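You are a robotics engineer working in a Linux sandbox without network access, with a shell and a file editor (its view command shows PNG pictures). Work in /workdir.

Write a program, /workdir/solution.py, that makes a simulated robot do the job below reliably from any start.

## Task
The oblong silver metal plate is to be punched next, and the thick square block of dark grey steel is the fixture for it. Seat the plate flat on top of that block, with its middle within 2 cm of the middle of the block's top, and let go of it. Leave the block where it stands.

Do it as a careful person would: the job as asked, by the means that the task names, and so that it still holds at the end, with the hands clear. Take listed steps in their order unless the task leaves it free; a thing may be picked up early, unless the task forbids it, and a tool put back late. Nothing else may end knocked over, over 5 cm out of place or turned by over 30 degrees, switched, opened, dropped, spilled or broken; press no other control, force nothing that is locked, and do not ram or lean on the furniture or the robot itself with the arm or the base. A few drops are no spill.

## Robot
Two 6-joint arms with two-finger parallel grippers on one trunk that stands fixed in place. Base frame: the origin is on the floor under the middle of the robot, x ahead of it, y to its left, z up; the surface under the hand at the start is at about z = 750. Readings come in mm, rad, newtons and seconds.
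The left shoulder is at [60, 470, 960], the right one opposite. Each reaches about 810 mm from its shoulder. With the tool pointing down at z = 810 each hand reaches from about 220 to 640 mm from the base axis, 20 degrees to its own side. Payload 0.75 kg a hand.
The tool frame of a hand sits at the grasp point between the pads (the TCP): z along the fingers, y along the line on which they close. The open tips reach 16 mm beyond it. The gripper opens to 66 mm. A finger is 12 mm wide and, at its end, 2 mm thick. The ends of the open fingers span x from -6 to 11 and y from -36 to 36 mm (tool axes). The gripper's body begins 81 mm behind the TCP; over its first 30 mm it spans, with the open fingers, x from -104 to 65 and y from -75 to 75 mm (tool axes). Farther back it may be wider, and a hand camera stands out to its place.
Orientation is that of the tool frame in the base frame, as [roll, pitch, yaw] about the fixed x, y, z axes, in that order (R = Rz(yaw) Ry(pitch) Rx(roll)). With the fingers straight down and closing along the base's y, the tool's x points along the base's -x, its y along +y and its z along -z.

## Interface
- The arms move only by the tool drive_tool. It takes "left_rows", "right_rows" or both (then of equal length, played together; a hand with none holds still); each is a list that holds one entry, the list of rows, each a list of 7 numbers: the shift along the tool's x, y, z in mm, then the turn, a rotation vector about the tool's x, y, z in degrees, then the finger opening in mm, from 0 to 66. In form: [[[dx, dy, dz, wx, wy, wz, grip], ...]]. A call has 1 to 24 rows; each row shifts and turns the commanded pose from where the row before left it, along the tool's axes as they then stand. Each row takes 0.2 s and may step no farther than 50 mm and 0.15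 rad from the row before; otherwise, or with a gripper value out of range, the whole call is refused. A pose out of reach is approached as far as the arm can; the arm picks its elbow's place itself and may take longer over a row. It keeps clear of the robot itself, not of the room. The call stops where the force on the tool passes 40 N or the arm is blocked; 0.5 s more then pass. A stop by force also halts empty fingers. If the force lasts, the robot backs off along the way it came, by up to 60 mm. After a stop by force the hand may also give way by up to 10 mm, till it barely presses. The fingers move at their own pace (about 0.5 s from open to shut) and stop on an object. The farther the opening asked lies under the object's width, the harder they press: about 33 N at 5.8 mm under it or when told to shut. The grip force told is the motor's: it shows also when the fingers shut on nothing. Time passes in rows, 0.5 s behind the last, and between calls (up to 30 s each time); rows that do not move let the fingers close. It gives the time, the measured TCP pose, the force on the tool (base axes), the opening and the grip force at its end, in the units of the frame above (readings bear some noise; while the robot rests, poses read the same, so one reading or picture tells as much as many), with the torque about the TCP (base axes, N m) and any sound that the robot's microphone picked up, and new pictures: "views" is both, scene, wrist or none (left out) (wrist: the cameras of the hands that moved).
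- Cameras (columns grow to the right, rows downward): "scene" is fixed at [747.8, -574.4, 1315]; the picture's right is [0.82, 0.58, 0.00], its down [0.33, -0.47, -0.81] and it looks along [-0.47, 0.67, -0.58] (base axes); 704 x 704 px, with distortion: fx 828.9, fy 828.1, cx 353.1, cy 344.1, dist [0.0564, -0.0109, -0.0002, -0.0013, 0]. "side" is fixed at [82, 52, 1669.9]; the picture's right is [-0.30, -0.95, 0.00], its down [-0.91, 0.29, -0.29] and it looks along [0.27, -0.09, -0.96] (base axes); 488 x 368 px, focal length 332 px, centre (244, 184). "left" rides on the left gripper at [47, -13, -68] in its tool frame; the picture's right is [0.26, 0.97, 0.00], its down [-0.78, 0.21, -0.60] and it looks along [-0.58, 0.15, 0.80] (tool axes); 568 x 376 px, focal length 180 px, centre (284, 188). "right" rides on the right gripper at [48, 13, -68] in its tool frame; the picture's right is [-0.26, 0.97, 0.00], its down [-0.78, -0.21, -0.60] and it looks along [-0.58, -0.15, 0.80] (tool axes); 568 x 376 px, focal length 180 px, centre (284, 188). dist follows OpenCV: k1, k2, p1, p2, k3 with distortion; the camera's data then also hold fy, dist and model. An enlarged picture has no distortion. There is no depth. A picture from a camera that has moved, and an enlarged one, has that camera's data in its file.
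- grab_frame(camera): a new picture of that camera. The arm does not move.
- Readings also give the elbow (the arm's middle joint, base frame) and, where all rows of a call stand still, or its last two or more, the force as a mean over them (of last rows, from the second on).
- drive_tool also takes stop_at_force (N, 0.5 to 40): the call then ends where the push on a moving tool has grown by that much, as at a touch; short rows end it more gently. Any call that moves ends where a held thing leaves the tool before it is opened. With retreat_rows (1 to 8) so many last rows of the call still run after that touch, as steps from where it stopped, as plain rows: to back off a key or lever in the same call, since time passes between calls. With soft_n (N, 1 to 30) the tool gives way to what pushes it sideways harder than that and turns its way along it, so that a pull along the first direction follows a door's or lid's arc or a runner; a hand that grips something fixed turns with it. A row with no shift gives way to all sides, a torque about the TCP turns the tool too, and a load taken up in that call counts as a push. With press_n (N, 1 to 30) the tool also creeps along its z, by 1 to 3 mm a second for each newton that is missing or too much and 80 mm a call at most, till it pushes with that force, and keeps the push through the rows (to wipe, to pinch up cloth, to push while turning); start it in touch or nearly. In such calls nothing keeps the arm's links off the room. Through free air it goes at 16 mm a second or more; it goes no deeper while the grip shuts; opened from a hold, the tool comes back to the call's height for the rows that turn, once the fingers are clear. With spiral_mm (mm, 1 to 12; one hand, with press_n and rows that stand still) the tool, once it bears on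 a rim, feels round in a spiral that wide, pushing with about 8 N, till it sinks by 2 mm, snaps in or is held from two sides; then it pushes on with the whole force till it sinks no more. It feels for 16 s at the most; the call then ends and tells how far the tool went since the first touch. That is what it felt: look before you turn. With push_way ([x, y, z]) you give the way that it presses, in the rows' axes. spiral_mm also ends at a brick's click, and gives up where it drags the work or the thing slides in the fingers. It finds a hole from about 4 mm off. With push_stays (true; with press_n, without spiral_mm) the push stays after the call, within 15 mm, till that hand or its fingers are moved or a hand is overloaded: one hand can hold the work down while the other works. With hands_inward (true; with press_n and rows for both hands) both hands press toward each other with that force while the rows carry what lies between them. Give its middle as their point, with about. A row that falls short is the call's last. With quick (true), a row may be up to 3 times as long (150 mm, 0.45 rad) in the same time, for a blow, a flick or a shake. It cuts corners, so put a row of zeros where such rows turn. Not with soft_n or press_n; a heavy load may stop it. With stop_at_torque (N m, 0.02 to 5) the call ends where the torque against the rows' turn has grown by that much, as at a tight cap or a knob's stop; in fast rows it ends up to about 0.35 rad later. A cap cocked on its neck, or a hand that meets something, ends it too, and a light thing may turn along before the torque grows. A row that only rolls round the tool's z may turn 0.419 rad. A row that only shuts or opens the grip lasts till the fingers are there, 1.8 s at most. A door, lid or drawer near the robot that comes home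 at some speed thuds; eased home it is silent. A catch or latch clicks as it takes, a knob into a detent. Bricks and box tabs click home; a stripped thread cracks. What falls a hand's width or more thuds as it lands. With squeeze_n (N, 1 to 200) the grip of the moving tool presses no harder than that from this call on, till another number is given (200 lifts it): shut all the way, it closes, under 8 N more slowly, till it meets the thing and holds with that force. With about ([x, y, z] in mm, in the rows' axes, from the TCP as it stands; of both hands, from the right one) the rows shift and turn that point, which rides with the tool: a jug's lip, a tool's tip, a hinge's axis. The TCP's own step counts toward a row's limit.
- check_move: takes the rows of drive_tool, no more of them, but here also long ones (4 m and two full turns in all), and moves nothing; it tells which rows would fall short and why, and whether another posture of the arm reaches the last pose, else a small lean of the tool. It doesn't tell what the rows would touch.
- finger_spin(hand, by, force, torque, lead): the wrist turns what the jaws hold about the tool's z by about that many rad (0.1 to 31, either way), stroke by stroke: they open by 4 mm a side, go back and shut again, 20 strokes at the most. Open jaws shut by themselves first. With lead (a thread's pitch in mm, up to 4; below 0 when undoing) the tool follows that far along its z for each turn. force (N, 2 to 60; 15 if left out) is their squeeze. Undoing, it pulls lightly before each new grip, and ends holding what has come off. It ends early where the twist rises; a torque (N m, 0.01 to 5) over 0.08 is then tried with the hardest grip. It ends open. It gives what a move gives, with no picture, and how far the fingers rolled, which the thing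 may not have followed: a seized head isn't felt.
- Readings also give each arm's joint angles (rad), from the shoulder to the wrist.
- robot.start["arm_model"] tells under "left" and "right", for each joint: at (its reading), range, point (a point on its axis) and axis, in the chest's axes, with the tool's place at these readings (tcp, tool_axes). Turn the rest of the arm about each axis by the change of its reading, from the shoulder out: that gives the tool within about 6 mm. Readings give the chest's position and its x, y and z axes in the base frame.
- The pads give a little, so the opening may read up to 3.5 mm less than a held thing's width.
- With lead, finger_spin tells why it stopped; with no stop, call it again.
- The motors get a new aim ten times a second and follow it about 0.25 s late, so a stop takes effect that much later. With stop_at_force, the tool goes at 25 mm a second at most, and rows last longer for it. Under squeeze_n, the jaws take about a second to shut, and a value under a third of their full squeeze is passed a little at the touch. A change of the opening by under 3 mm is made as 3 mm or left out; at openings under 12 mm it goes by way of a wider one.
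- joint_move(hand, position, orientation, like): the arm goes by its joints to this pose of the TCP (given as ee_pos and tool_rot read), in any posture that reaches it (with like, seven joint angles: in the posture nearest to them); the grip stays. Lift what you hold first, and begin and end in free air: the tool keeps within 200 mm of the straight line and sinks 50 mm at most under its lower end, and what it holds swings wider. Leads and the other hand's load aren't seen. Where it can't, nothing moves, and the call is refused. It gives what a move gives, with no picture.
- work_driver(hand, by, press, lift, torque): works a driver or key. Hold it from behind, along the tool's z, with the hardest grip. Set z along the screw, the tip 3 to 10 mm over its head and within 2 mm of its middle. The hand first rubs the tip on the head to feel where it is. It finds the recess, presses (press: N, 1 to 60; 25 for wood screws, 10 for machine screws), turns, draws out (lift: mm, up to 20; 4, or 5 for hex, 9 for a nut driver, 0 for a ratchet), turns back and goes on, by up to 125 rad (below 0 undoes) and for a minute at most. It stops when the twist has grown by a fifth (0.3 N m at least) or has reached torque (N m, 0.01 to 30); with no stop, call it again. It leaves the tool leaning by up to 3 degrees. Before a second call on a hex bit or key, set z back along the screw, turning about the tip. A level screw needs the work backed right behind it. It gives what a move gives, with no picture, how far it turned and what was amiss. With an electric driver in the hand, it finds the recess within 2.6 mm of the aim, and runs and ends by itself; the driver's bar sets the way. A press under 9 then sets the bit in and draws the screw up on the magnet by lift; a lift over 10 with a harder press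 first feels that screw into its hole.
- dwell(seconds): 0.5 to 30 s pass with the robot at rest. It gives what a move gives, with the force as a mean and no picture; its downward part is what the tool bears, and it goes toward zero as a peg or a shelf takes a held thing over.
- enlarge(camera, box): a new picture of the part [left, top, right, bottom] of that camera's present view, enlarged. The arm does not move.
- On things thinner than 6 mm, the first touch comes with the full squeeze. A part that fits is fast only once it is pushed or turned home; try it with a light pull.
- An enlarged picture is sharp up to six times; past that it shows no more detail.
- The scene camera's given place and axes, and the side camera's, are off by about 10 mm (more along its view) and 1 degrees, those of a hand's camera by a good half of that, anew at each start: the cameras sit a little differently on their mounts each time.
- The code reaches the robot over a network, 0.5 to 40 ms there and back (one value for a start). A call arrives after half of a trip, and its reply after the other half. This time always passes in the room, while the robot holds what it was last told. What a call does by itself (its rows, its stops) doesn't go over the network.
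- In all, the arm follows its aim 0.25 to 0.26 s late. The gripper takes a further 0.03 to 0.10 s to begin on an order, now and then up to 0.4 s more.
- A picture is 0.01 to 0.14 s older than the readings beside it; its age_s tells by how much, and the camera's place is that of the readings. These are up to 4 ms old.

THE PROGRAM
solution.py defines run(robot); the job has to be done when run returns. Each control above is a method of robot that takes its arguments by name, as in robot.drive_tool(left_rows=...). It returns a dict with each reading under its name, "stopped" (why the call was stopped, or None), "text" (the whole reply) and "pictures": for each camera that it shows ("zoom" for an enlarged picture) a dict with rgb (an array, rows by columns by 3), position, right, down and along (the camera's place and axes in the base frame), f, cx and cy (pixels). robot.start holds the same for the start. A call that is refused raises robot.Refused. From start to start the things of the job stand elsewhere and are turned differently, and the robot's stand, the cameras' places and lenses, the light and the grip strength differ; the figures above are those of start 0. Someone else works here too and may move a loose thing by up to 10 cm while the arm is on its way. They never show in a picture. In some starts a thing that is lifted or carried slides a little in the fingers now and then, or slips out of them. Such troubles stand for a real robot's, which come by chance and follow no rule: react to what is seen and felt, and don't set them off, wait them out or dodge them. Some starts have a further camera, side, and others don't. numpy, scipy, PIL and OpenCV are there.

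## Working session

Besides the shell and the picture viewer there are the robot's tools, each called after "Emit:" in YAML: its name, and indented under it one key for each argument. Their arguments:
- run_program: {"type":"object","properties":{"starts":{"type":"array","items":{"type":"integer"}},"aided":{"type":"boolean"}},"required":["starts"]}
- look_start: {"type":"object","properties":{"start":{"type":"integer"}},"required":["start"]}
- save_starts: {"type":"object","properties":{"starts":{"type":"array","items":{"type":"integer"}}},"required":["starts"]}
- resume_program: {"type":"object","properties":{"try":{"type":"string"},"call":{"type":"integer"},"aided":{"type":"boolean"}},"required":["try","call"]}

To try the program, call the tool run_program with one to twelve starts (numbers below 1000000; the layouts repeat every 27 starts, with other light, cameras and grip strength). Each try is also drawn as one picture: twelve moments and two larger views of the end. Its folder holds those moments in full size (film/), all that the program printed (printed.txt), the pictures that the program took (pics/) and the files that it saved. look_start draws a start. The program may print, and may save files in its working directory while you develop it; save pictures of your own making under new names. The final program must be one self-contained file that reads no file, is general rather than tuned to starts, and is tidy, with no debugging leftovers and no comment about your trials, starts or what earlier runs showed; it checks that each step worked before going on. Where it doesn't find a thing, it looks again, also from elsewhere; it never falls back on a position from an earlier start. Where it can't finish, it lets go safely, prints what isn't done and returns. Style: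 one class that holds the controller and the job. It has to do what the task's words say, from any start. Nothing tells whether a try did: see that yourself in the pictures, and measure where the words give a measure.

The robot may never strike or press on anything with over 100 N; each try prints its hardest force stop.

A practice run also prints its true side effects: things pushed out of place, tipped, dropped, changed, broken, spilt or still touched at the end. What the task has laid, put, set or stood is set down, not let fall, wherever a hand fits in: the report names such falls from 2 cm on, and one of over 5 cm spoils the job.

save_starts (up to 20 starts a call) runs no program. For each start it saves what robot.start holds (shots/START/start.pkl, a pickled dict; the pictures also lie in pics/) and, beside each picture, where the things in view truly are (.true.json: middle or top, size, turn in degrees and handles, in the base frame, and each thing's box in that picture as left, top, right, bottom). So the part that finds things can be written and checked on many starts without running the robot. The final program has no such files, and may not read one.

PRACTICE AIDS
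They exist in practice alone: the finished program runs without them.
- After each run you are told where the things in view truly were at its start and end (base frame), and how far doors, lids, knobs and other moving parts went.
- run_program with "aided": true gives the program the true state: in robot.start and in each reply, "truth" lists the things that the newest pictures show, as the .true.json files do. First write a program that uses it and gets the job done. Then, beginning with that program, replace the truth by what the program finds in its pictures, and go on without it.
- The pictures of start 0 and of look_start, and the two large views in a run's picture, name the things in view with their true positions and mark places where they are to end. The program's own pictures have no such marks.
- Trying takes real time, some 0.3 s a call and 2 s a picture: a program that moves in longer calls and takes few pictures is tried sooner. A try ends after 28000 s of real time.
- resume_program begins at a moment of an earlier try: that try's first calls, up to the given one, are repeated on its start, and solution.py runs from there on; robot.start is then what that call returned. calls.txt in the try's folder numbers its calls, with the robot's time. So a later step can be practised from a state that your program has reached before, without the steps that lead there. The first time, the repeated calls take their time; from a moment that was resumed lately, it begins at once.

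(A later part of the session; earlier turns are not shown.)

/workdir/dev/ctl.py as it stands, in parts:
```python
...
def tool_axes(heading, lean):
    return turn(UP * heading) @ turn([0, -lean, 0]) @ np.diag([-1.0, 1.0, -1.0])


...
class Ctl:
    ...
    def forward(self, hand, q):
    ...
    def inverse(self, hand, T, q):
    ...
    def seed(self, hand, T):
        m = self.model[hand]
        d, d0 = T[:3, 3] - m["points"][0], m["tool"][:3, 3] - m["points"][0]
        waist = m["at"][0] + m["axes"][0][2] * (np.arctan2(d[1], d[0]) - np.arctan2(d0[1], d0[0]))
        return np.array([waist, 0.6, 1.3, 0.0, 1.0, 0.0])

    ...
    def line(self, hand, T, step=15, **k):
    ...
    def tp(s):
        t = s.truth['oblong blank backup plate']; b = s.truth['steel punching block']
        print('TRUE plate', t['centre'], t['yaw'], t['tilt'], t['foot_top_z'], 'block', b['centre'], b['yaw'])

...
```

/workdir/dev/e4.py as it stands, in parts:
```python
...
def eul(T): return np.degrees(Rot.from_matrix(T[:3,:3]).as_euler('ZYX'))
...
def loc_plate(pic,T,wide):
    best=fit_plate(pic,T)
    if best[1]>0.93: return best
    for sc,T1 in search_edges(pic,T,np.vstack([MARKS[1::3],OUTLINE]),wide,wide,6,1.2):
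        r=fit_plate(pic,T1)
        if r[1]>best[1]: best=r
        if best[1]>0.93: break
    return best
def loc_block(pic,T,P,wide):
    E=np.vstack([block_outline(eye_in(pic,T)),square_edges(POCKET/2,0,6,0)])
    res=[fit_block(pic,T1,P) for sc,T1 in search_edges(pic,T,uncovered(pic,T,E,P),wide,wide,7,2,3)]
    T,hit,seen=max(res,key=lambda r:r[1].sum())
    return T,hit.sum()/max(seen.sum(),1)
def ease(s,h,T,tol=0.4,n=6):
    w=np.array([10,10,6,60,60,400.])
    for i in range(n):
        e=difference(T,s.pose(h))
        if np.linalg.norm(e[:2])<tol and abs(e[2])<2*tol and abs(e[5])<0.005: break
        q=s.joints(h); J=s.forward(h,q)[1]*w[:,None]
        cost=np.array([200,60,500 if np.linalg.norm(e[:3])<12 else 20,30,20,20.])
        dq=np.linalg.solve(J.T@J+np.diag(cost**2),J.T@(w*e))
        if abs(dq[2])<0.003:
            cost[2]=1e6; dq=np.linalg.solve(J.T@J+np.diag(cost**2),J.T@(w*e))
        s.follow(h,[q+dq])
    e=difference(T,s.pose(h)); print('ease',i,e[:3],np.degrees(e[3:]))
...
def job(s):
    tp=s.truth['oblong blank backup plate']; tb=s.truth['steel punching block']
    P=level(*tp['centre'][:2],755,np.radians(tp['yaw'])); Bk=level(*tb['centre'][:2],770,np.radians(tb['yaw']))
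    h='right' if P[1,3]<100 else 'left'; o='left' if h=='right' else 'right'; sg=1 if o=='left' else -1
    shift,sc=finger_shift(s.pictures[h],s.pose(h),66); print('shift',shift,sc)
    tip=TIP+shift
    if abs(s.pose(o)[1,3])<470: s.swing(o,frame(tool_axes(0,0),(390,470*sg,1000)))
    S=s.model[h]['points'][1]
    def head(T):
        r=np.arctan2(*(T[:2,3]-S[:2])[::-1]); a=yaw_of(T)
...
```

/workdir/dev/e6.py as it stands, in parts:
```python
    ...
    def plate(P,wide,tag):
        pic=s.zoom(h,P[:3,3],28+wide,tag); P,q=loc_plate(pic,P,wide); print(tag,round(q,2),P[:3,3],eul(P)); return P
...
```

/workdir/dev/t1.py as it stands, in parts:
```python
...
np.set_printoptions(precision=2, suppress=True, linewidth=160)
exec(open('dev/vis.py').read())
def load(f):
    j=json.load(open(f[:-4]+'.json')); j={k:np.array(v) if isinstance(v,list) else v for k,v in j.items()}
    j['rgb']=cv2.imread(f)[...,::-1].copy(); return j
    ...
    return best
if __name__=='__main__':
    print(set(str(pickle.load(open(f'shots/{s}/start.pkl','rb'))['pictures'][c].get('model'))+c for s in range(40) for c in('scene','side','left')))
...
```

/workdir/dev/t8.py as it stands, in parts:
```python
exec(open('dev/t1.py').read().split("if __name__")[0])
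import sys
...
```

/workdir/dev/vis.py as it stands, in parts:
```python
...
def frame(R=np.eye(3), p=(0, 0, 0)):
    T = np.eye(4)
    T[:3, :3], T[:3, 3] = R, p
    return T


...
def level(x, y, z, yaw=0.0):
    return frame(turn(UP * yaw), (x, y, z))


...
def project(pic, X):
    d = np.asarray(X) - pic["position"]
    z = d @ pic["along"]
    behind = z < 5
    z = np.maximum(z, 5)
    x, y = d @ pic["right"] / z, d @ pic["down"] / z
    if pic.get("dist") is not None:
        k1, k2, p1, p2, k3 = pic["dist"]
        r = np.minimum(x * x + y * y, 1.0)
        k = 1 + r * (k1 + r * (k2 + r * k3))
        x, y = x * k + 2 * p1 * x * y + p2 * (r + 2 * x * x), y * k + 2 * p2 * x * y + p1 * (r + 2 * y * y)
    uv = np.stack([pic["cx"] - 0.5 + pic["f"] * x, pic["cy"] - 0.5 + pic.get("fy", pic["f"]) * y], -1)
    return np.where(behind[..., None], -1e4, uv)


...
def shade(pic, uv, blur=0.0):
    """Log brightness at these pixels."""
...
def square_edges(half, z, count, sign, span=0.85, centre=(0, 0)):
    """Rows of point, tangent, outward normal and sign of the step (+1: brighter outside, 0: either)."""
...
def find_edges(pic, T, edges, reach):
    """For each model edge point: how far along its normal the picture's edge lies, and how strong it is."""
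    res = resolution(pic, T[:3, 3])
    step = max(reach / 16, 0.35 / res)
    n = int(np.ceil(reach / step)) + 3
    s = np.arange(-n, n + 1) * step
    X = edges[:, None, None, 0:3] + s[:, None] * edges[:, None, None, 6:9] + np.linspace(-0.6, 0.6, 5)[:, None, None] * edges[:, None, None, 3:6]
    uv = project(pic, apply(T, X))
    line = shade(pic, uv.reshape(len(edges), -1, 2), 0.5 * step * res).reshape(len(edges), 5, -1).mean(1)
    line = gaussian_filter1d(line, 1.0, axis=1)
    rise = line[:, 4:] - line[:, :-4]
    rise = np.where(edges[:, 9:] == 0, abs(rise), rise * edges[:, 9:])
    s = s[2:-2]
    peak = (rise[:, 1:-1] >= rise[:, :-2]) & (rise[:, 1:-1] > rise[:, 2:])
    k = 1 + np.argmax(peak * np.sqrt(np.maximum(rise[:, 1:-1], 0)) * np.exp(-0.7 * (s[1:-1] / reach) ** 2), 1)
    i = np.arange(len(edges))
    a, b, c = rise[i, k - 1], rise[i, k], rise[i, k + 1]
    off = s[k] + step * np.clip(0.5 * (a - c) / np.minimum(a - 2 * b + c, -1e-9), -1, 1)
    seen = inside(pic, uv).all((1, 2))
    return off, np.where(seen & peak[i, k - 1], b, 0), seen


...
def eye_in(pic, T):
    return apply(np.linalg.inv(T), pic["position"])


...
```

View /workdir/dev/m1.png

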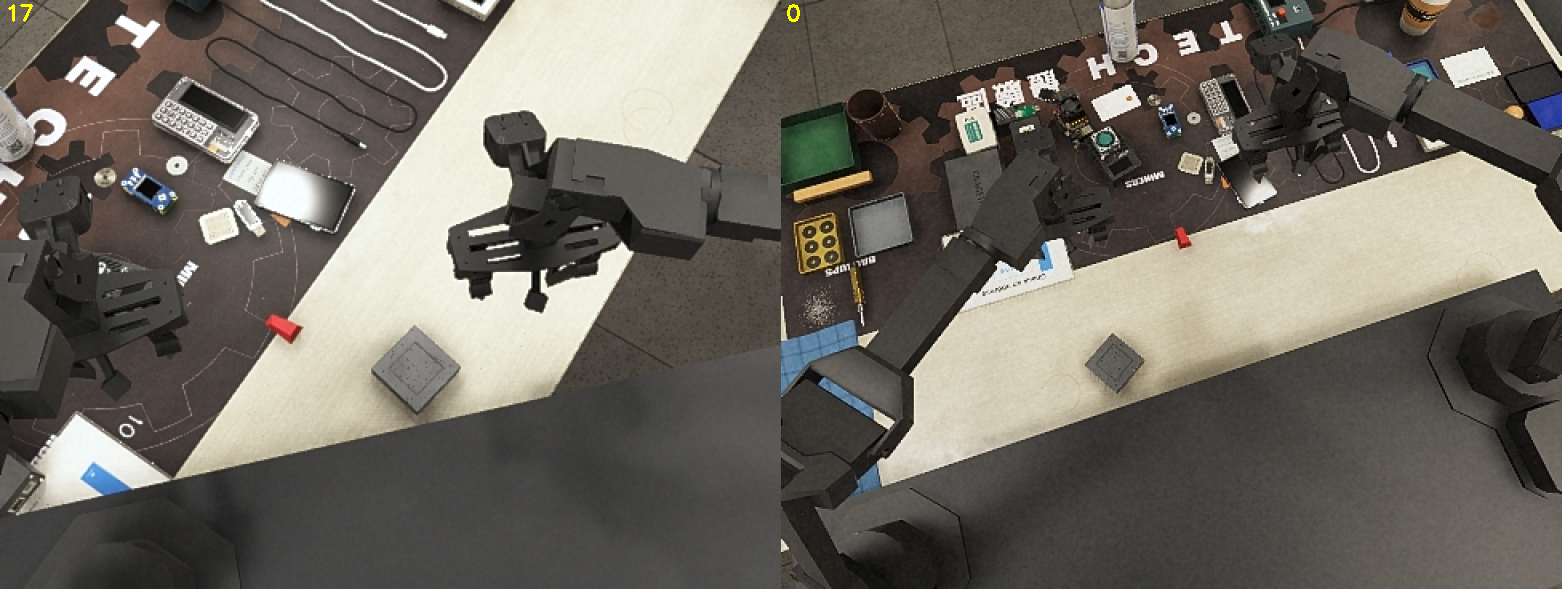

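```bash
cd /workdir && cat > dev/t9.py <<'E'
exec(open('dev/t1.py').read().split("if __name__")[0]); exec(open('dev/ctl.py').read())
class R: start=pickle.load(open('shots/7/start.pkl','rb'))
s=Ctl(R); h='right'; print(s.model[h]['range'],s.model['left']['range'],s.model[h]['points'])
K=np.array([43,265,227,10,37,10])*1e3
for d in(380,450,520,580,620,650,680,710,740):
  for lean in(0,15,25,30,35,40,45):
    for off in (0,40):
      Rm=tool_axes(np.radians(50+off),np.radians(lean)); p=np.array([60+d*np.cos(np.radians(50)),-470+d*np.sin(np.radians(50)),748])
      T=frame(Rm,p-Rm@[9,0,16]); q=s.inverse(h,T,s.seed(h,T))
      if q is None or q[1]>1.25: continue
      if d<560 and lean not in(0,15,35): continue
      J=s.forward(h,q)[1]; F=np.linalg.solve(J.T,np.array([0,4000,-2500,0,0,0]))
      print(d,lean,off,q,F[:3].round())
E
python dev/t9.py
cat > dev/t10.py <<'E'
exec(open('dev/t1.py').read().split("if __name__")[0])
src=open('dev/vis.py').read()
exec(src.replace("line = shade(pic, uv.reshape(len(edges), -1, 2), 0.5 * step * res).reshape(len(edges), 5, -1).mean(1)","line = np.exp(shade(pic, uv.reshape(len(edges), -1, 2), 0.5 * step * res)).reshape(len(edges), 5, -1).mean(1); line/=line.mean(1,keepdims=True)"))
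exec(open('dev/e4.py').read().split('def ease')[0])
for run,tags in(('009',('drag1','after2','press2','drag2','sb','c8')),('006',('sb','b80','sa')),('007',('sa',))):
  for l in pickle.load(open(f'runs/{run}_start7/log.pkl','rb')):
    if l['tag'] in tags:
        pic=l['pic']; tb=l['truth']['steel punching block']; tp=l['truth']['oblong blank backup plate']; P=None
        if l['tag'] not in('sb','b80'): P,q=loc_plate(pic,level(*tp['centre'][:2],tp['centre'][2]+2,np.radians(tp['yaw'])),20)
        B,r=loc_block(pic,level(*tb['centre'][:2],770,np.radians(131)),P,20)
        print(run,l['tag'],round(r,2),B[:3,3],eul(B),'eye',eye_in(pic,B).round())
        if P is not None: D=np.linalg.inv(B)@P; print('      rel',q,D[:3,3],eul(D))
        else:
            for name,E in(('top',square_edges(35.85,-.15,9,0)),('foot',square_edges(36,-20,9,0)),('border',square_edges(23.2,0,9,1)),('lip',square_edges(21,0,9,0)),('floor',square_edges(21,-3,9,-1))):
                off,st,seen=find_edges(pic,B,E,1.0); print('      ',name,np.median(off.reshape(4,9),1),np.median(st.reshape(4,9),1))
E
python dev/t10.py
```

```text
[[-3.05  3.05]
 [-1.82  1.22]
 [ 0.03  3.11]
 [-3.05  3.05]
 [-1.83  2.2 ]
 [-3.05  3.05]] [[-3.05  3.05]
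 [-1.82  1.22]
 [ 0.03  3.11]
 [-3.05  3.05]
 [-1.83  2.2 ]
 [-3.05  3.05]] [[  59.81 -469.91  911.9 ]
 [  59.81 -469.91  960.  ]
 [ 184.53 -345.84 1210.2 ]
 [ 325.46 -205.77 1187.6 ]
 [ 395.87 -135.68 1176.3 ]
 [ 395.07 -136.98 1071.5 ]]
380 0 0 [ 0.87  0.5   1.94  0.    0.7  -0.  ] [ 12.  15. -10.]
380 0 40 [ 0.89  0.5   1.95 -0.    0.69 -0.68] [ 12.  15. -10.]
380 15 0 [ 0.87  0.4   2.17  0.    0.3  -0.  ] [ 11.  13. -12.]
380 15 40 [ 0.78  0.43  2.12  0.44  0.44 -1.18] [ 13.  13. -12.]
380 35 0 [ 0.87  0.39  2.43 -0.   -0.29  0.  ] [  9.  11. -17.]
380 35 40 [ 0.62  0.44  2.29  1.53  0.49 -2.38] [ 13.   9. -15.]
450 0 0 [ 0.87  0.66  1.62  0.    0.86 -0.  ] [15. 17. -9.]
450 0 40 [ 0.89  0.66  1.63 -0.    0.86 -0.69] [14. 17. -9.]
450 15 0 [ 0.87  0.55  1.88  0.    0.45 -0.  ] [ 13.  15. -10.]
450 15 40 [ 0.8   0.57  1.83  0.34  0.58 -1.04] [ 14.  14. -10.]
450 35 0 [ 0.87  0.49  2.17 -0.   -0.13  0.  ] [ 11.  13. -13.]
450 35 40 [ 0.67  0.55  2.02  1.27  0.49 -2.04] [ 14.  11. -12.]
520 0 0 [ 0.87  0.86  1.21 -0.    1.06 -0.  ] [20. 23. -7.]
520 0 40 [ 0.88  0.86  1.23 -0.    1.06 -0.69] [19. 23. -7.]
520 15 0 [ 0.87  0.71  1.55  0.    0.62 -0.  ] [15. 18. -9.]
520 15 40 [ 0.81  0.74  1.48  0.27  0.74 -0.94] [17. 18. -8.]
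520 35 0 [ 0.87  0.62  1.87  0.01  0.04 -0.01] [ 12.  15. -11.]
520 35 40 [ 0.7   0.69  1.72  1.01  0.54 -1.71] [ 16.  13. -11.]
580 0 0 [ 0.87  1.14  0.67 -0.    1.34 -0.  ] [41. 49. -6.]
580 0 40 [ 0.88  1.12  0.69 -0.    1.33 -0.69] [38. 46. -6.]
580 15 0 [ 0.87  0.89  1.19  0.    0.81 -0.  ] [20. 24. -8.]
580 15 40 [ 0.82  0.93  1.1   0.22  0.93 -0.87] [23. 25. -7.]
580 25 0 [ 0.87  0.8   1.41  0.    0.49 -0.  ] [16. 20. -9.]
580 25 40 [ 0.77  0.86  1.28  0.46  0.74 -1.11] [20. 20. -8.]
580 30 0 [ 0.87  0.77  1.51  0.    0.34 -0.  ] [15. 18. -9.]
580 30 40 [ 0.75  0.85  1.35  0.63  0.68 -1.27] [20. 18. -9.]
580 35 0 [ 0.87  0.75  1.59  0.    0.19 -0.  ] [ 14.  17. -10.]
580 35 40 [ 0.72  0.83  1.41  0.82  0.63 -1.46] [ 19.  17. -10.]
580 40 0 [ 0.87  0.74  1.66  0.01  0.04 -0.01] [ 14.  16. -11.]
580 40 40 [ 0.7   0.83  1.46  1.02  0.61 -1.67] [ 19.  16. -10.]
580 45 0 [ 0.87  0.74  1.73 -0.   -0.11  0.  ] [ 13.  15. -12.]
580 45 40 [ 0.67  0.84  1.51  1.23  0.63 -1.88] [ 18.  14. -11.]
620 15 0 [ 0.87  1.05  0.86  0.    0.97 -0.  ] [29. 35. -7.]
620 15 40 [ 0.82  1.12  0.72  0.2   1.12 -0.82] [39. 41. -7.]
620 25 0 [ 0.87  0.92  1.16  0.    0.63 -0.  ] [20. 24. -8.]
620 25 40 [ 0.78  1.01  0.99  0.4   0.88 -1.01] [27. 27. -8.]
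620 30 0 [ 0.87  0.88  1.27  0.    0.47 -0.  ] [18. 22. -9.]
620 30 40 [ 0.75  0.98  1.08  0.54  0.79 -1.15] [25. 23. -9.]
620 35 0 [ 0.87  0.85  1.37  0.    0.31 -0.  ] [ 17.  20. -10.]
620 35 40 [ 0.73  0.95  1.16  0.7   0.72 -1.31] [23. 21. -9.]
620 40 0 [ 0.87  0.84  1.45  0.    0.15 -0.  ] [ 16.  19. -10.]
620 40 40 [ 0.71  0.94  1.22  0.88  0.68 -1.49] [ 22.  19. -10.]
620 45 0 [ 0.87  0.83  1.53  0.13  0.   -0.13] [ 15.  17. -11.]
620 45 40 [ 0.69  0.94  1.28  1.08  0.67 -1.68] [ 21.  18. -11.]
650 25 0 [ 0.87  1.04  0.91  0.    0.75 -0.  ] [27. 32. -8.]
650 25 40 [ 0.78  1.16  0.67  0.36  1.02 -0.93] [45. 45. -8.]
650 30 0 [ 0.87  0.99  1.06  0.    0.58 -0.  ] [23. 27. -9.]
650 30 40 [ 0.76  1.11  0.81  0.48  0.9  -1.05] [35. 34. -9.]
650 35 0 [ 0.87  0.95  1.18  0.    0.41 -0.  ] [20. 24. -9.]
650 35 40 [ 0.74  1.07  0.92  0.62  0.82 -1.19] [31. 28. -9.]
650 40 0 [ 0.87  0.92  1.27  0.    0.25 -0.  ] [ 18.  22. -10.]
650 40 40 [ 0.72  1.05  1.    0.78  0.75 -1.35] [ 28.  24. -10.]
650 45 0 [ 0.87  0.91  1.36  0.    0.09 -0.  ] [ 17.  20. -11.]
650 45 40 [ 0.7   1.04  1.07  0.97  0.72 -1.53] [ 26.  22. -11.]
680 25 0 [ 0.87  1.23  0.53  0.    0.94 -0.  ] [57. 67. -9.]
680 30 0 [ 0.87  1.12  0.78  0.    0.72 -0.  ] [33. 39. -9.]
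680 35 0 [ 0.87  1.06  0.94  0.    0.53 -0.  ] [26. 31. -9.]
680 40 0 [ 0.87  1.02  1.06  0.    0.36 -0.  ] [ 22.  26. -10.]
680 40 40 [ 0.73  1.2   0.7   0.68  0.87 -1.2 ] [ 44.  39. -11.]
680 45 0 [ 0.87  1.    1.16  0.    0.2  -0.  ] [ 20.  24. -11.]
680 45 40 [ 0.71  1.17  0.8   0.85  0.8  -1.36] [ 37.  32. -11.]
710 35 0 [ 0.87  1.23  0.58  0.    0.71 -0.  ] [ 49.  59. -11.]
710 40 0 [ 0.87  1.15  0.78  0.    0.51 -0.  ] [ 32.  39. -10.]
710 45 0 [ 0.87  1.11  0.92  0.    0.33 -0.  ] [ 26.  31. -11.]
009 c8 0.95 [339.03 140.28 765.79] [131.51   2.59  -2.45] eye [  7.  90. 103.]
      rel 0.7962962962962963 [-5.87  6.89 42.55] [ 0.48 -1.52  5.97]
009 drag1 0.94 [339.59 144.6  765.68] [132.34   2.09  -1.37] eye [15. 76. 49.]
      rel 1.0 [0.22 0.44 2.21] [ 0.04  0.23 -0.11]
009 after2 0.85 [341.57 145.13 765.96] [132.5    2.29  -2.06] eye [ 15. 105.  85.]
      rel 1.0 [0.54 0.93 3.07] [-0.04 -0.07  0.48]
009 press2 0.83 [339.31 144.86 765.64] [132.55   2.53  -1.76] eye [14. 79. 51.]
      rel 1.0 [0.12 0.43 2.38] [-0.17 -0.26  0.28]
009 drag2 0.91 [339.46 144.86 765.7 ] [132.36   2.04  -1.35] eye [13. 76. 49.]
      rel 1.0 [0.16 0.45 2.2 ] [ 0.05  0.23 -0.07]
006 sb 0.9 [330.88 147.59 781.23] [129.89   0.19   0.99] eye [-468. -454.  539.]
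       top [-0.13 -0.14  0.04 -0.11] [0.65 0.61 0.8  0.7 ]
       foot [-0.13  0.22 -0.09 -0.12] [0.15 0.17 0.32 0.18]
       border [ 0.03 -0.01  0.    0.01] [0.1  0.1  0.12 0.11]
       lip [0.12 0.1  0.1  0.02] [0.31 0.33 0.11 0.08]
       floor [0.56 0.36 0.34 0.39] [0.28 0.19 0.02 0.02]
006 b80 0.88 [341.37 138.44 765.04] [131.17   2.31  -0.95] eye [  7.  79. 138.]
       top [ 0.11  0.01 -0.03 -0.11] [0.19 0.   0.42 0.34]
       foot [-0.01 -0.18 -0.4  -0.56] [0.02 0.   0.02 0.38]
       border [-0.23 -0.04 -0.1   0.07] [0.07 0.11 0.1  0.09]
       lip [ 0.04  0.03  0.29 -0.01] [0.15 0.1  0.13 0.47]
       floor [-0.55 -1.2  -0.12  0.72] [0.06 0.   0.11 0.44]
006 sa 0.96 [330.68 147.63 780.99] [129.93   0.26   0.98] eye [-469. -454.  538.]
      rel 1.0 [-6.58 -3.01  7.91] [ 0.    4.19 -2.66]
007 sa 0.91 [330.1  148.69 781.12] [129.39   0.28   0.62] eye [-466. -461.  535.]
      rel 0.8425925925925926 [ 18.16   4.95 -16.16] [ 2.83 -2.41 -2.24]
```

```bash
cd /workdir && cat > dev/sol.py <<'E'
"""Seat the oblong metal plate in the pocket of the steel punching block.

Lengths are in mm. A pose is a 4 x 4 matrix in the base frame; that of the plate or the block sits at the middle
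of its top. An edge model is an array whose rows hold a point, the edge's direction, its normal, and the sign of
the step in brightness along that normal (0: either).
"""
import cv2
import numpy as np
from scipy.ndimage import gaussian_filter1d
from scipy.spatial.transform import Rotation

UP = np.array([0.0, 0.0, 1.0])
TABLE = 750.0
PLATE, PLATE_THICK = np.array([40.0, 41.5]), 4.5
FINDERS = np.array([[-10.3, 10.3, 0], [10.3, 10.3, 0], [10.3, -10.3, 0]])  # the three squares engraved on the plate
RINGS = ((4.35, 1), (3.07, -1), (1.72, 1))
BLOCK, BLOCK_HIGH, POCKET, POCKET_DEEP, POCKET_BORDER = 72.0, 20.0, 42.0, 2.5, 46.4

HANDS = ("left", "right")
JOINTS = [0, 1, 3, 4, 5, 6]  # waist, shoulder, elbow, forearm roll, wrist pitch, wrist roll
SHOULDER, WRIST_PITCH = 1, 4
FRICTION = np.array([[-2, -28, -4, -4, -7, -4], [2, 7, 7, 4, 2, 4]]) * 1e-3  # a joint's lag going down and up its range
STIFFNESS = np.array([43, 265, 227, 10, 37, 10]) * 1e3  # N mm / rad
FINGERTIP = np.array([5.0, 0.0, 16.0])  # the corner that a leaning hand touches with, tool frame
GRIPPER_BODY = np.array([[x, y, z] for x in (-104, 65) for y in (-75, 75) for z in (-81, -111)])
PLINTH_FRONT, PLINTH_TOP = 181.0, 825.0  # the robot's own base plate
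LEANS = np.radians([10, 15, 20, 25, 30, 35, 40, 45])
OPEN = 66.0


def frame(R, p=(0, 0, 0)):
    T = np.eye(4)
    T[:3, :3], T[:3, 3] = R, p
    return T


def turn(w):
    return Rotation.from_rotvec(w).as_matrix()


def level(x, y, z, yaw=0.0):
    return frame(turn(UP * yaw), (x, y, z))


def quarter(k):
    return level(0, 0, 0, k * np.pi / 2)


def apply(T, X):
    return np.asarray(X, float) @ T[:3, :3].T + T[:3, 3]


def relative(A, B):
    """Pose B as seen from A."""
    return np.linalg.inv(A) @ B


def difference(A, B):
    """The shift and the turn, in base axes, that take pose B to pose A."""
    return np.r_[A[:3, 3] - B[:3, 3], Rotation.from_matrix(A[:3, :3] @ B[:3, :3].T).as_rotvec()]


def yaw_of(T):
    return np.arctan2(T[1, 0], T[0, 0])


def tilt_of(T):
    return np.degrees(np.arccos(np.clip(T[2, 2], -1, 1)))


def squared(T, like):
    """T, turned by quarters to face most nearly as the other pose does."""
    return T @ quarter(round(yaw_of(relative(T, like)) / (np.pi / 2)))


def spread(half, step):
    return np.arange(-round(half / step), round(half / step) + 1) * step


def project(pic, X):
    d = np.asarray(X) - pic["position"]
    depth = d @ pic["along"]
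    x, y = d @ pic["right"] / np.maximum(depth, 5), d @ pic["down"] / np.maximum(depth, 5)
    if pic.get("dist") is not None:
        k1, k2, p1, p2, k3 = pic["dist"]
        r = np.minimum(x * x + y * y, 1.0)
        k = 1 + r * (k1 + r * (k2 + r * k3))
        x, y = x * k + 2 * p1 * x * y + p2 * (r + 2 * x * x), y * k + 2 * p2 * x * y + p1 * (r + 2 * y * y)
    uv = np.stack([pic["cx"] - 0.5 + pic["f"] * x, pic["cy"] - 0.5 + pic.get("fy", pic["f"]) * y], -1)
    return np.where(depth[..., None] < 5, -1e4, uv)


def inside(pic, uv):
    return ((uv >= 1) & (uv <= np.array(pic["rgb"].shape[1::-1]) - 2)).all(-1)


def camera_pose(pic):
    return frame(np.stack([pic["right"], pic["down"], pic["along"]], 1), pic["position"])


def resolution(pic, T):
    """Pixels per millimetre at T."""
    return pic["f"] / max((T[:3, 3] - pic["position"]) @ pic["along"], 5)


def shade(pic, uv, blur):
    """The logarithm of the brightness at these pixels."""
    grey = pic["rgb"].mean(2, dtype=np.float32)
    if blur > 0.4:
        grey = cv2.GaussianBlur(grey, (0, 0), min(blur, 12))
    return np.log(cv2.remap(grey, uv.astype(np.float32), None, cv2.INTER_LINEAR, borderMode=cv2.BORDER_REPLICATE) + 15)


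def top_view(pic, T, half, step):
    """The plane z = 0 of T as the picture shows it, rows along y and columns along x, and where it is in view."""
    x, y = np.meshgrid(spread(half, step), spread(half, step))
    uv = project(pic, apply(T, np.stack([x, y, 0 * x], -1)))
    return shade(pic, uv, 0.35 * step * resolution(pic, T)), inside(pic, uv)


def variance(view, size):
    return np.maximum(cv2.blur(view ** 2, (size, size)) - cv2.blur(view, (size, size)) ** 2, 0)


def side_steps(view, step, half, span, slack):
    """For a square round each pixel: the fall and the rise in brightness going outward over each of its sides."""
    steps, long, thick, shift = [], round(2 * span / step) | 1, 2 * round(slack / step) + 1, round(half / step)
    for axis, order, size, kernel in ((1, (1, 0), (1, long), (1, thick)), (0, (0, 1), (long, 1), (thick, 1))):
        slope = cv2.blur(cv2.Sobel(view, cv2.CV_32F, *order, scale=0.25), size)
        rising, falling = (cv2.dilate(s, np.ones(kernel, np.uint8)) for s in (slope, -slope))
        steps += [np.roll([falling, rising], -shift, axis + 1), np.roll([rising, falling], shift, axis + 1)]
    return np.maximum(steps, 0)


def rate_plate(views, step, slack):
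    """How much each pixel of a top view looks like the middle of a small even square."""
    sides = side_steps(views[0], step, PLATE.mean() / 2, 13, slack)
    edge = np.maximum(sides[:, 0], 0.5 * sides[:, 1])
    return (edge / (edge + 0.15)).prod(0) ** 0.25 * np.exp(-variance(views[0], 21) / 0.3 ** 2)


def rate_block(views, step, slack):
    """How much each pixel looks like the middle of a dark box with a pocket, in views at its top and its foot."""
    top, foot = (side_steps(view, step, BLOCK / 2, 30, slack).max(1) for view in views)
    edge, pocket = np.maximum(top, 0.7 * foot), side_steps(views[0], step, POCKET / 2, 18, slack).max(1)
    dark = 1 / (1 + np.exp(4 * (cv2.blur(views[0], (41, 41)) - np.log(170))))
    shape = (edge / (edge + 0.2)).prod(0) ** 0.25 * (0.5 + (pocket / (pocket + 0.04)).mean(0))
    return shape * dark * np.exp(-variance(views[0], 41) / 0.6 ** 2)


def find_squares(pic, centre, half, heights, rate, slack, step=1.5):
    """Level poses round centre at which the picture may show the thing, the likeliest first."""
    views, seen = zip(*(top_view(pic, level(*centre, z), half, step) for z in heights))
    n, found, best = len(views[0]), [], []
    for yaw in range(0, 90, 5):
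        M = cv2.getRotationMatrix2D(((n - 1) / 2,) * 2, yaw, 1)
        rating = rate([cv2.warpAffine(view, M, (n, n), borderMode=cv2.BORDER_REPLICATE) for view in views], step, slack)
        rating *= cv2.warpAffine(seen[0].astype(np.float32), M, (n, n))
        peaks = np.argwhere((rating == cv2.dilate(rating, np.ones((9, 9), np.uint8))) & (rating > 0.1))
        for row, column in sorted(peaks, key=lambda peak: -rating[tuple(peak)])[:40]:
            spot = (np.array([column, row]) - (n - 1) / 2) * step
            found.append((rating[row, column], level(*centre, heights[0], np.radians(yaw)) @ level(*spot, 0)))
    for _, T in sorted(found, key=lambda candidate: -candidate[0]):
        if all(np.linalg.norm(T[:2, 3] - other[:2, 3]) > 16 for other in best):
            best.append(T)
    return best


def square_edges(half, z, count, sign, span=0.85, centre=(0, 0)):
    rows = []
    for normal in np.array([[1, 0], [0, 1], [-1, 0], [0, -1]]):
        along = np.array([-normal[1], normal[0]])
        for s in np.linspace(-span, span, count):
            rows.append([*(centre + (normal + s * along) * half), z, *along, 0, *normal, 0, sign])
    return np.array(rows, float)


def find_edges(pic, T, edges, reach):
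    """For each edge point: how far along its normal the picture's edge lies, and how strong it is (nan: not in view)."""
    res = resolution(pic, T)
    step = max(reach / 16, 0.35 / res)
    s = spread(reach + 3.5 * step, step)
    point, along, normal = (edges[:, None, None, i:i + 3] for i in (0, 3, 6))
    uv = project(pic, apply(T, point + s[:, None] * normal + np.linspace(-0.6, 0.6, 5)[:, None, None] * along))
    line = shade(pic, uv.reshape(len(edges), -1, 2), 0.5 * step * res).reshape(len(edges), 5, -1).mean(1)
    line = gaussian_filter1d(line, 1.0, axis=1)
    rise = line[:, 4:] - line[:, :-4]
    rise = np.where(edges[:, 9:] == 0, abs(rise), rise * edges[:, 9:])
    before, here, after, s = rise[:, :-2], rise[:, 1:-1], rise[:, 2:], s[3:-3]
    strength = np.where((here >= before) & (here > after), np.maximum(here, 0), 0)
    offset = s + step * np.clip(0.5 * (before - after) / np.minimum(before - 2 * here + after, -1e-9), -1, 1)
    best = np.arange(len(edges)), np.argmax(np.sqrt(strength) * np.exp(-0.7 * (s / reach) ** 2), 1)
    return offset[best], np.where(inside(pic, uv).all((1, 2)), strength[best], np.nan)


def solve_pose(pic, T, edges, offset, strength, scale, prior):
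    """Move T till the edges lie at these offsets. Also gives 1 for each edge that fits, 0 or nan for the others."""
    points, res = edges[:, :3] + offset[:, None] * edges[:, 6:9], resolution(pic, T)
    target = project(pic, apply(T, points))
    along = project(pic, apply(T, points + 0.1 * edges[:, 3:6])) - target
    normal = along[:, ::-1] * [1, -1] / (np.linalg.norm(along, axis=1, keepdims=True) + 1e-9)

    def misses(x):
        M = T @ frame(turn(x[:3] / 30), x[3:])
        miss = ((project(pic, apply(M, edges[:, :3])) - target) * normal).sum(1) / max(scale * res, 0.5)
        return M, np.r_[miss, 10 * np.cross(M[:3, 2], prior[:3, 2]), 0.05 * (M[:3, 3] - prior[:3, 3])]

    x, n = np.zeros(6), len(edges)
    M, miss = misses(x)
    J = np.stack([misses(d)[1] - miss for d in np.eye(6) * 0.01], 1) / 0.01
    for soft in (5, 2.5, 1.5, 1, 1):
        weight = np.r_[np.clip(np.nan_to_num(strength) / 0.04, 0, 1) / (1 + (miss[:n] / soft) ** 2) ** 1.5, np.ones(6)]
        x -= np.linalg.solve(J.T @ (J * weight[:, None]) + 1e-3 * np.eye(6), J.T @ (weight * miss))
        M, miss = misses(x)
    return M, np.where(np.isnan(strength), np.nan, (abs(miss[:n]) < 2) & (strength > 0.012))


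def fit_edges(pic, T, edges, reaches, prior):
    for reach in reaches:
        T, fits = solve_pose(pic, T, edges, *find_edges(pic, T, edges, reach), 0.2 * reach, prior)
    return T, fits


def fit_plate(pic, T, wide, step=0.3):
    """The plate's pose within wide of T, from its three engraved squares, or None."""
    d = np.maximum.outer(abs(spread(5, step)), abs(spread(5, step)))
    finder = cv2.GaussianBlur(-sum(sign * (d < half) for half, sign in RINGS).astype(np.float32), (0, 0), 0.8)
    view, seen = top_view(pic, T, wide + 18, step)
    match = cv2.matchTemplate(view, finder, cv2.TM_CCOEFF_NORMED) * seen[len(d) // 2:-(len(d) // 2), len(d) // 2:-(len(d) // 2)]
    match = np.pad(match, 50)
    near = cv2.dilate(match, np.ones((17, 17), np.uint8))
    corners = [np.round(apply(quarter(k), FINDERS)[:, 1::-1] / step).astype(int) for k in range(4)]
    total = np.array([np.prod([np.roll(np.maximum(near, 0), -c, (0, 1)) for c in three], 0) for three in corners])
    k, *middle = np.unravel_index(total.argmax(), total.shape)
    if total.max() < 0.25 ** 3:
        return None
    spots = []
    for row, column in middle + corners[k]:
        peak = cv2.minMaxLoc(match[row - 8:row + 9, column - 8:column + 9])[3]
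        spots.append([*(np.array([column - 8, row - 8]) + peak - (len(match) - 1) / 2) * step, 0])
    across = np.subtract(spots[1], spots[0]) + turn(UP * -np.pi / 2) @ np.subtract(spots[1], spots[2])
    guess = level(*np.mean(spots[::2], 0), np.arctan2(across[1], across[0]))
    marks = np.vstack([square_edges(half, 0, 3, sign, 0.55, c[:2]) for c in FINDERS for half, sign in RINGS])
    shifts = np.repeat(apply(np.linalg.inv(guess), spots) - FINDERS, len(marks) // 3, 0)
    prior = T @ guess
    T = solve_pose(pic, prior, marks, (shifts * marks[:, 6:9]).sum(1), np.ones(len(marks)), 0.4, prior)[0]
    T, fits = fit_edges(pic, T, marks, (0.9, 0.7, 0.5, 0.4), prior)
    return T if np.nansum(fits) > 0.88 * len(marks) and tilt_of(T) < 50 else None


def block_edges(pic, T, plate):
    """The block's outer edges and those of its pocket, as far as the camera sees them past the plate."""
    eye, half = apply(np.linalg.inv(T), pic["position"]), BLOCK / 2
    foot = square_edges(half, -BLOCK_HIGH, 10, 0, 0.93)
    outer = [square_edges(half - 0.15, -0.15, 14, 0, 0.93), foot[foot[:, 6:9] @ eye > half + 0.15 * eye[2]]]
    for corner in np.array([[1, 1, 0], [1, -1, 0], [-1, 1, 0], [-1, -1, 0]]) * half:
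        if (np.sign(corner) * eye > half + 0.15 * eye[2]).any():
            across = np.cross(UP, corner - eye)
            outer.append([[*(corner - z * UP), *UP, *across / np.linalg.norm(across), 0] for z in np.linspace(3, 17, 4)])
    lip, floor = square_edges(POCKET / 2, 0, 9, 0), square_edges(POCKET / 2, -POCKET_DEEP, 9, -1)
    facing = POCKET / 2 - lip[:, 6:9] @ eye > 0.35 * eye[2]
    lip[facing, 9] = 1
    groups = [np.vstack(outer), np.vstack([square_edges(POCKET_BORDER / 2, 0, 9, 1), lip, floor[facing]])]
    if plate is not None:
        eye = apply(np.linalg.inv(plate), pic["position"])
        for i, edges in enumerate(groups):
            rays = apply(relative(plate, T), edges[:, :3]) - eye
            cuts = [eye + rays * (z - eye[2]) / rays[:, 2:] for z in (0, -PLATE_THICK)]
            groups[i] = edges[(abs(np.array(cuts)[..., :2]) > PLATE / 2 + 1.2).any(2).all(0)]
    return groups


def search_edges(pic, T, edges, wide, step=2.0):
    """The few poses within wide of T at which most of the edges lie on steps in brightness."""
    sigma = max(0.55 * step * resolution(pic, T), 0.6)
    grey = cv2.GaussianBlur(np.log(pic["rgb"].mean(2, dtype=np.float32) + 15), (0, 0), sigma)
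    slope = np.dstack([cv2.Sobel(grey, cv2.CV_32F, *order, scale=0.3 * sigma) for order in ((1, 0), (0, 1))])
    along = project(pic, apply(T, edges[:, :3] + 0.1 * edges[:, 3:6])) - project(pic, apply(T, edges[:, :3]))
    along /= np.linalg.norm(along, axis=1, keepdims=True) + 1e-9
    distance = np.linalg.norm(T[:3, 3] - pic["position"])
    ray = (T[:3, 3] - pic["position"]) / distance
    side = np.cross(ray, pic["down"]) / np.linalg.norm(np.cross(ray, pic["down"]))
    shifts = np.stack(np.meshgrid(spread(wide, step), spread(wide, step), spread(wide + 4, step * distance / 45)), -1)
    shifts = shifts.reshape(-1, 3) @ np.array([side, np.cross(ray, side), ray])
    found, best = [], []
    for yaw in spread(0.12, step / 35):
        M = T @ level(0, 0, 0, yaw)
        g = cv2.remap(slope, project(pic, apply(M, edges[:, :3]) + shifts[:, None]).astype(np.float32), None, cv2.INTER_LINEAR)
        rise = abs(g[..., 0] * along[:, 1] - g[..., 1] * along[:, 0]) - abs((g * along).sum(2))
        score = (np.maximum(rise, 0) / (abs(rise) + 0.25)).mean(1)
        found += [(score[i], level(*shifts[i]) @ M) for i in np.argsort(-score)[:100]]
    for _, M in sorted(found, key=lambda candidate: -candidate[0]):
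        spots = project(pic, apply(M, edges[::7, :3]))
        if len(best) < 4 and all(abs(spots - other).max() > 5 * sigma for _, other in best):
            best.append((M, spots))
    return [M for M, _ in best]


def fit_block(pic, T, wide, plate=None):
    """The block's pose within wide of T, or None."""
    outer, pocket = block_edges(pic, T, plate)
    best, most = None, 0
    for guess in search_edges(pic, T, np.vstack([outer, pocket[pocket[:, 2] == 0][::2]]), wide):
        M = fit_edges(pic, guess, block_edges(pic, guess, plate)[0], (4, 2.8, 1.8, 1.2), guess)[0]
        outer, pocket = block_edges(pic, M, plate)
        M, fits = fit_edges(pic, M, np.vstack([outer, pocket]), (0.9, 0.7), guess)
        count, sound = np.nansum(fits), np.nansum(fits[:len(outer)]) > 0.55 * len(outer) and tilt_of(M) < 12
        if sound and count > max(most, 0.72 * np.isfinite(fits).sum()):
            best, most = M, count
    return best


def find_fingers(shots):
    """How far from their drawn place the open fingertips lie in these (picture, tool pose) pairs, and how clearly."""
    points, outward = [], []
    for side in (1, -1):
        near, far = np.array([5, side * OPEN / 2, 16]), np.array([-5, side * OPEN / 2, 16])
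        for start, run, out in ((near, far - near, (0, -side, 0)), (far, (-6.7, 1.8 * side, -18), (0, -side, 0)),
                                (near + (0, 2 * side, 0), (3.8, 7.7 * side, -18), (1, 0, 0.3))):
            points += [start + s * np.array(run) for s in np.linspace(0.08, 0.92, 8)]
            outward += [out] * 8
    points, outward, shift = np.array(points), 0.5 * np.array(outward), np.array([4.0, 0, 0])
    for half, step in ((14, 0.9), (1.2, 0.2)):
        tries = shift + np.stack(np.meshgrid(*[spread(half, step)] * 3), -1).reshape(-1, 3)
        score = np.zeros(len(tries))
        for pic, tool in shots:
            finger, behind = (shade(pic, project(pic, apply(tool, tries[:, None] + X)), 0.3 * resolution(pic, tool))
                              for X in (points - outward, points + outward))
            step = behind - finger
            score += (np.where(step > 0, step, -0.5 * step) / (abs(step) + 0.3)).mean(1) / len(shots)
        shift = tries[score.argmax()]
    return shift, score.max()
E
cat > dev/t11.py <<'E'
import pickle,time,sys
exec(open('dev/sol.py').read())
np.set_printoptions(precision=2, suppress=True, linewidth=200)
def eul(T): return np.degrees(Rotation.from_matrix(T[:3,:3]).as_euler('ZYX'))
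for run in('006','007','009'):
  for l in pickle.load(open(f'runs/{run}_start7/log.pkl','rb')):
    if l['tag'][0]=='f' or l['tag']=='b150': continue
    pic=l['pic']; tb=l['truth']['steel punching block']; tp=l['truth']['oblong blank backup plate']; P=None; t=time.time()
    line=f"{run} {l['tag']:7s}"
    if l['tag'] not in('sb','b80'):
        P=fit_plate(pic,level(*tp['centre'][:2],tp['centre'][2]-3,np.radians(tp['yaw']+93)),30)
        line+=f' P {P[:3,3]} {eul(P)}' if P is not None else ' P None'
    line+=f' {time.time()-t:.2f}'
    if l['tag'] not in('sp','shut','down','lifted') and not(l['tag'][0]=='p' and l['tag'][1]!='r'):
        B=fit_block(pic,level(*tb['centre'][:2],768,np.radians(131)),16,P)
        line+=f' B {B[:3,3]} {eul(B)}' if B is not None else ' B None'
        if P is not None and B is not None: D=relative(B,P); line+=f' rel {D[:3,3]} {tilt_of(D):.1f} ({tp["tilt"]})'
    print(line,f' {time.time()-t:.2f}')
E
python dev/t11.py
```

```text
006 sp      P [573.51 -44.6  767.8 ] [141.78   0.27   0.77] 0.11  0.11
006 sb      0.00 B [330.56 147.62 780.95] [129.82   0.11   0.93]  0.40
006 b80     0.00 B [341.43 138.46 764.89] [131.22   2.07  -0.87]  0.34
006 p110    P None 0.06  0.06
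006 p40     P [581.2  -46.05 746.86] [143.84   2.47   1.1 ] 0.06  0.06
006 p12     P [581.27 -44.84 748.01] [143.91   2.53   0.93] 0.05  0.05
006 p5      P [580.49 -44.77 747.78] [143.96   2.45   1.03] 0.05  0.05
006 down    P [580.57 -44.28 747.68] [144.01   2.44   1.03] 0.06  0.06
006 shut    P [582.04 -45.61 747.95] [144.13   2.64   1.05] 0.06  0.06
006 lifted  P [578.07 -46.63 781.79] [144.17   2.1    1.94] 0.06  0.06
006 c45     P [340.88 135.34 816.44] [131.96   0.74   0.12] 0.04 B [339.7  139.62 765.22] [131.65   1.85  -2.18] rel [-5.63  0.02 51.11] 2.5 (2)  0.33
006 c20     P [339.43 135.61 788.16] [132.28   0.45   0.08] 0.05 B [337.68 140.2  764.88] [131.54   2.63  -2.32] rel [-5.67  0.8  23.09] 3.2 (3)  0.29
006 c10     P [338.92 135.85 777.05] [132.31   0.31   0.39] 0.04 B [337.53 140.67 764.69] [131.82   2.2   -1.25] rel [-4.99  1.91 12.22] 2.5 (3)  0.29
006 c0      P [339.34 138.23 770.31] [132.37  -0.04  -0.16] 0.05 B [336.94 140.88 764.39] [131.8    2.31  -1.1 ] rel [-3.81 -0.13  5.77] 2.5 (3)  0.36
006 open    P [338.86 138.2  768.65] [131.93   6.44  -3.73] 0.05 B [336.9  140.71 764.41] [131.77   2.34  -1.06] rel [-3.36  0.14  4.1 ] 4.9 (5)  0.38
006 after   P [343.08 137.04 768.23] [131.61   6.17  -3.67] 0.06 B [340.59 139.16 764.93] [131.35   2.17  -0.89] rel [-3.36 -0.51  3.17] 4.9 (5)  0.38
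006 sa      P [332.83 145.03 785.27] [129.99   4.44  -1.69] 0.09 B [330.34 147.65 780.7 ] [129.92   0.23   0.93] rel [-3.62 -0.15  4.55] 5.0 (5)  0.58
007 p110    P [580.02 -45.02 744.91] [144.44   2.     1.22] 0.06  0.06
007 p0      P [579.58 -43.26 746.72] [144.48   2.16   1.04] 0.06  0.06
007 p12     P [579.43 -43.06 747.54] [144.28   2.18   0.98] 0.06  0.06
007 p5      P [580.5  -42.68 748.27] [144.17   2.31   0.75] 0.06  0.06
007 shut    P [579.17 -42.73 748.  ] [143.9    1.77   1.02] 0.06  0.06
007 c20     P [339.87 135.31 805.52] [132.28   0.86   0.21] 0.06 B [337.91 141.69 765.56] [131.49   2.61  -2.22] rel [-7.89  1.22 39.73] 3.0 (2)  0.36
007 c10     P [337.58 141.38 783.89] [131.51   2.85  -2.12] 0.06 B [336.9  142.43 766.11] [131.75   2.3   -1.6 ] rel [-1.95 -0.3  17.71] 0.8 (1)  0.44
007 c7      P [336.26 144.54 777.47] [131.63   3.06  -2.57] 0.06 B [336.3  142.92 766.26] [131.98   1.98  -1.55] rel [ 0.84 -1.36 11.22] 1.5 (1)  0.43
007 d5      P [337.22 139.89 770.82] [131.71   2.66  -1.03] 0.05 B [336.41 142.49 765.63] [132.08   2.1   -1.29] rel [-2.66  1.02  5.13] 0.6 (1)  0.37
007 d4      P [337.55 143.24 771.12] [131.92   1.77  -1.61] 0.05 B [336.19 142.49 765.23] [131.85   2.28  -1.32] rel [-0.59 -1.65  5.84] 0.6 (0)  0.37
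007 d3      P [337.52 144.04 770.62] [131.97   1.95  -2.22] 0.05 B [336.27 142.6  765.87] [131.92   2.18  -1.47] rel [ 0.05 -2.02  4.71] 0.8 (1)  0.38
007 d2      P [336.66 143.04 770.57] [131.48   1.99  -1.77] 0.05 B [336.29 142.67 765.64] [131.83   2.36  -1.22] rel [-0.17 -0.63  4.91] 0.6 (0)  0.41
007 low     P [337.72 143.99 770.48] [131.81   1.91  -1.98] 0.05 B [336.17 142.43 765.8 ] [132.01   1.96  -1.53] rel [-0.04 -2.33  4.62] 0.4 (1)  0.37
007 open    P [337.54 144.51 769.15] [132.16   2.15  -5.11] 0.05 B [335.8  143.62 765.5 ] [131.79   2.26  -1.19] rel [-0.64 -1.96  3.59] 3.9 (4)  0.39
007 after0  P [339.92 145.14 769.86] [132.18   2.12  -5.22] 0.05 B [338.05 144.11 766.35] [131.8    2.3   -1.54] rel [-0.61 -2.18  3.43] 3.7 (4)  0.39
007 press0  P None 0.06 B [335.99 143.75 765.45] [131.7    2.15  -1.27]  0.43
007 drag02  P None 0.05 B [335.72 143.59 765.44] [131.68   2.51  -1.71]  0.43
007 drag04  P None 0.05 B [335.98 143.5  765.52] [131.82   2.2   -1.44]  0.45
007 drag06  P None 0.05 B [335.22 143.77 765.83] [131.78   2.18  -1.49]  0.49
007 after1  P [344.9  151.01 770.33] [132.11   2.15  -6.06] 0.06 B [338.4  144.09 765.9 ] [132.13   1.94  -2.1 ] rel [ 0.62 -9.62  4.11] 4.0 (4)  0.35
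007 press1  P None 0.04 B [336.31 142.87 764.99] [131.47   2.22  -0.99]  0.41
007 drag12  P None 0.05 B [335.77 142.97 765.16] [131.46   2.09  -1.02]  0.48
007 drag14  P None 0.05 B [335.97 143.09 765.03] [131.63   2.21  -1.1 ]  0.47
007 drag16  P None 0.05 B [335.6  143.24 765.36] [131.69   2.5   -1.7 ]  0.46
007 after2  P [346.49 152.38 770.45] [131.89   2.1   -6.33] 0.06 B [338.64 144.24 765.86] [132.05   1.91  -1.95] rel [  0.64 -11.44   4.23] 4.4 (5)  0.36
007 press2  P None 0.06 B [335.83 143.07 765.21] [131.56   2.09  -1.09]  0.48
007 drag22  P None 0.05 B [336.16 143.01 765.11] [131.46   2.15  -0.95]  0.42
007 drag24  P None 0.05 B [336.06 143.03 765.11] [131.5    2.28  -1.1 ]  0.42
007 drag26  P None 0.05 B [335.73 143.17 765.15] [131.62   2.22  -1.12]  0.47
007 sa      P [339.45 157.4  784.71] [129.63   0.44  -4.2 ] 0.09 B [329.79 148.71 780.86] [129.34   0.23   0.57] rel [  0.58 -12.95   3.98] 4.8 (5)  0.50
009 p110    P [580.39 -45.19 744.89] [144.41   2.05   1.23] 0.05  0.05
009 p0      P [579.64 -43.11 746.67] [144.52   2.13   1.04] 0.05  0.05
009 p10     P [579.49 -43.14 747.81] [144.35   2.23   1.01] 0.05  0.05
009 shut    P [578.92 -42.79 747.67] [144.38   2.13   1.05] 0.05  0.05
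009 c8      P [331.16 128.13 811.8 ] [132.43   0.79   5.97] 0.04 B [339.07 140.31 765.74] [131.57   2.48  -2.56] rel [-5.85 11.94 46.42] 8.7 (8)  0.29
009 c5      P [334.34 133.86 782.53] [131.41   3.12   3.72] 0.05 B [337.63 141.17 766.17] [131.76   2.55  -2.54] rel [-3.98  6.6  16.51] 6.3 (5)  0.34
009 c3      P [333.83 138.44 773.44] [131.96   2.33   3.07] 0.04 B [337.34 141.51 765.04] [131.77   2.44  -1.31] rel [-0.3   4.47  8.51] 4.4 (5)  0.36
009 c-2     P [336.68 141.81 769.6 ] [131.7    1.49   2.94] 0.04 B [337.04 141.26 765.13] [131.67   2.41  -1.33] rel [ 0.46 -0.2   4.49] 4.4 (5)  0.39
009 low     P [339.58 144.98 769.7 ] [131.58   1.62   2.82] 0.05 B [340.05 144.29 765.23] [131.29   2.7   -1.34] rel [ 0.62 -0.2   4.5 ] 4.3 (4)  0.41
009 open    P [339.9  144.28 768.57] [132.13   2.39   1.97] 0.05 B [340.55 143.65 765.18] [132.01   2.43  -1.33] rel [ 0.75 -0.02  3.42] 3.3 (3)  0.40
009 after0  P [340.53 146.   769.38] [132.44   2.22   1.88] 0.06 B [341.08 145.34 765.97] [132.37   2.72  -1.74] rel [ 0.69 -0.15  3.45] 3.7 (3)  0.40
009 press0  P [339.29 144.92 768.95] [132.38   2.26   1.91] 0.05 B [339.66 144.67 765.58] [132.56   2.47  -1.69] rel [0.28 0.   3.39] 3.6 (3)  0.39
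009 drag0   P [339.7  144.91 769.05] [132.28   2.28   1.92] 0.05 B [339.77 144.61 765.65] [132.59   2.37  -1.58] rel [ 0.13 -0.25  3.4 ] 3.5 (3)  0.41
009 after1  P [341.21 145.41 769.54] [132.47   2.2    1.88] 0.05 B [341.76 145.14 765.77] [132.59   2.36  -1.93] rel [0.42 0.09 3.79] 3.8 (3)  0.40
009 press1  P [339.48 145.05 768.67] [132.41   2.24   1.96] 0.05 B [339.54 144.82 765.3 ] [132.6    2.43  -1.61] rel [ 0.06 -0.21  3.37] 3.6 (3)  0.44
009 drag1   P [339.49 144.77 767.55] [132.37   2.31  -1.45] 0.05 B [339.64 144.63 765.59] [132.32   2.06  -1.3 ] rel [ 0.13 -0.03  1.96] 0.3 (0)  0.42
009 after2  P [340.99 145.33 768.43] [132.48   2.19  -1.54] 0.06 B [341.58 145.14 765.87] [132.49   2.28  -2.01] rel [0.43 0.22 2.59] 0.5 (0)  0.38
009 press2  P [339.27 144.97 767.68] [132.4    2.24  -1.45] 0.05 B [339.34 144.88 765.53] [132.56   2.54  -1.72] rel [ 0.02 -0.07  2.15] 0.4 (0)  0.44
009 drag2   P [339.41 144.98 767.56] [132.42   2.26  -1.4 ] 0.06 B [339.52 144.91 765.57] [132.33   2.08  -1.22] rel [ 0.06 -0.01  2.  ] 0.3 (0)  0.45
```

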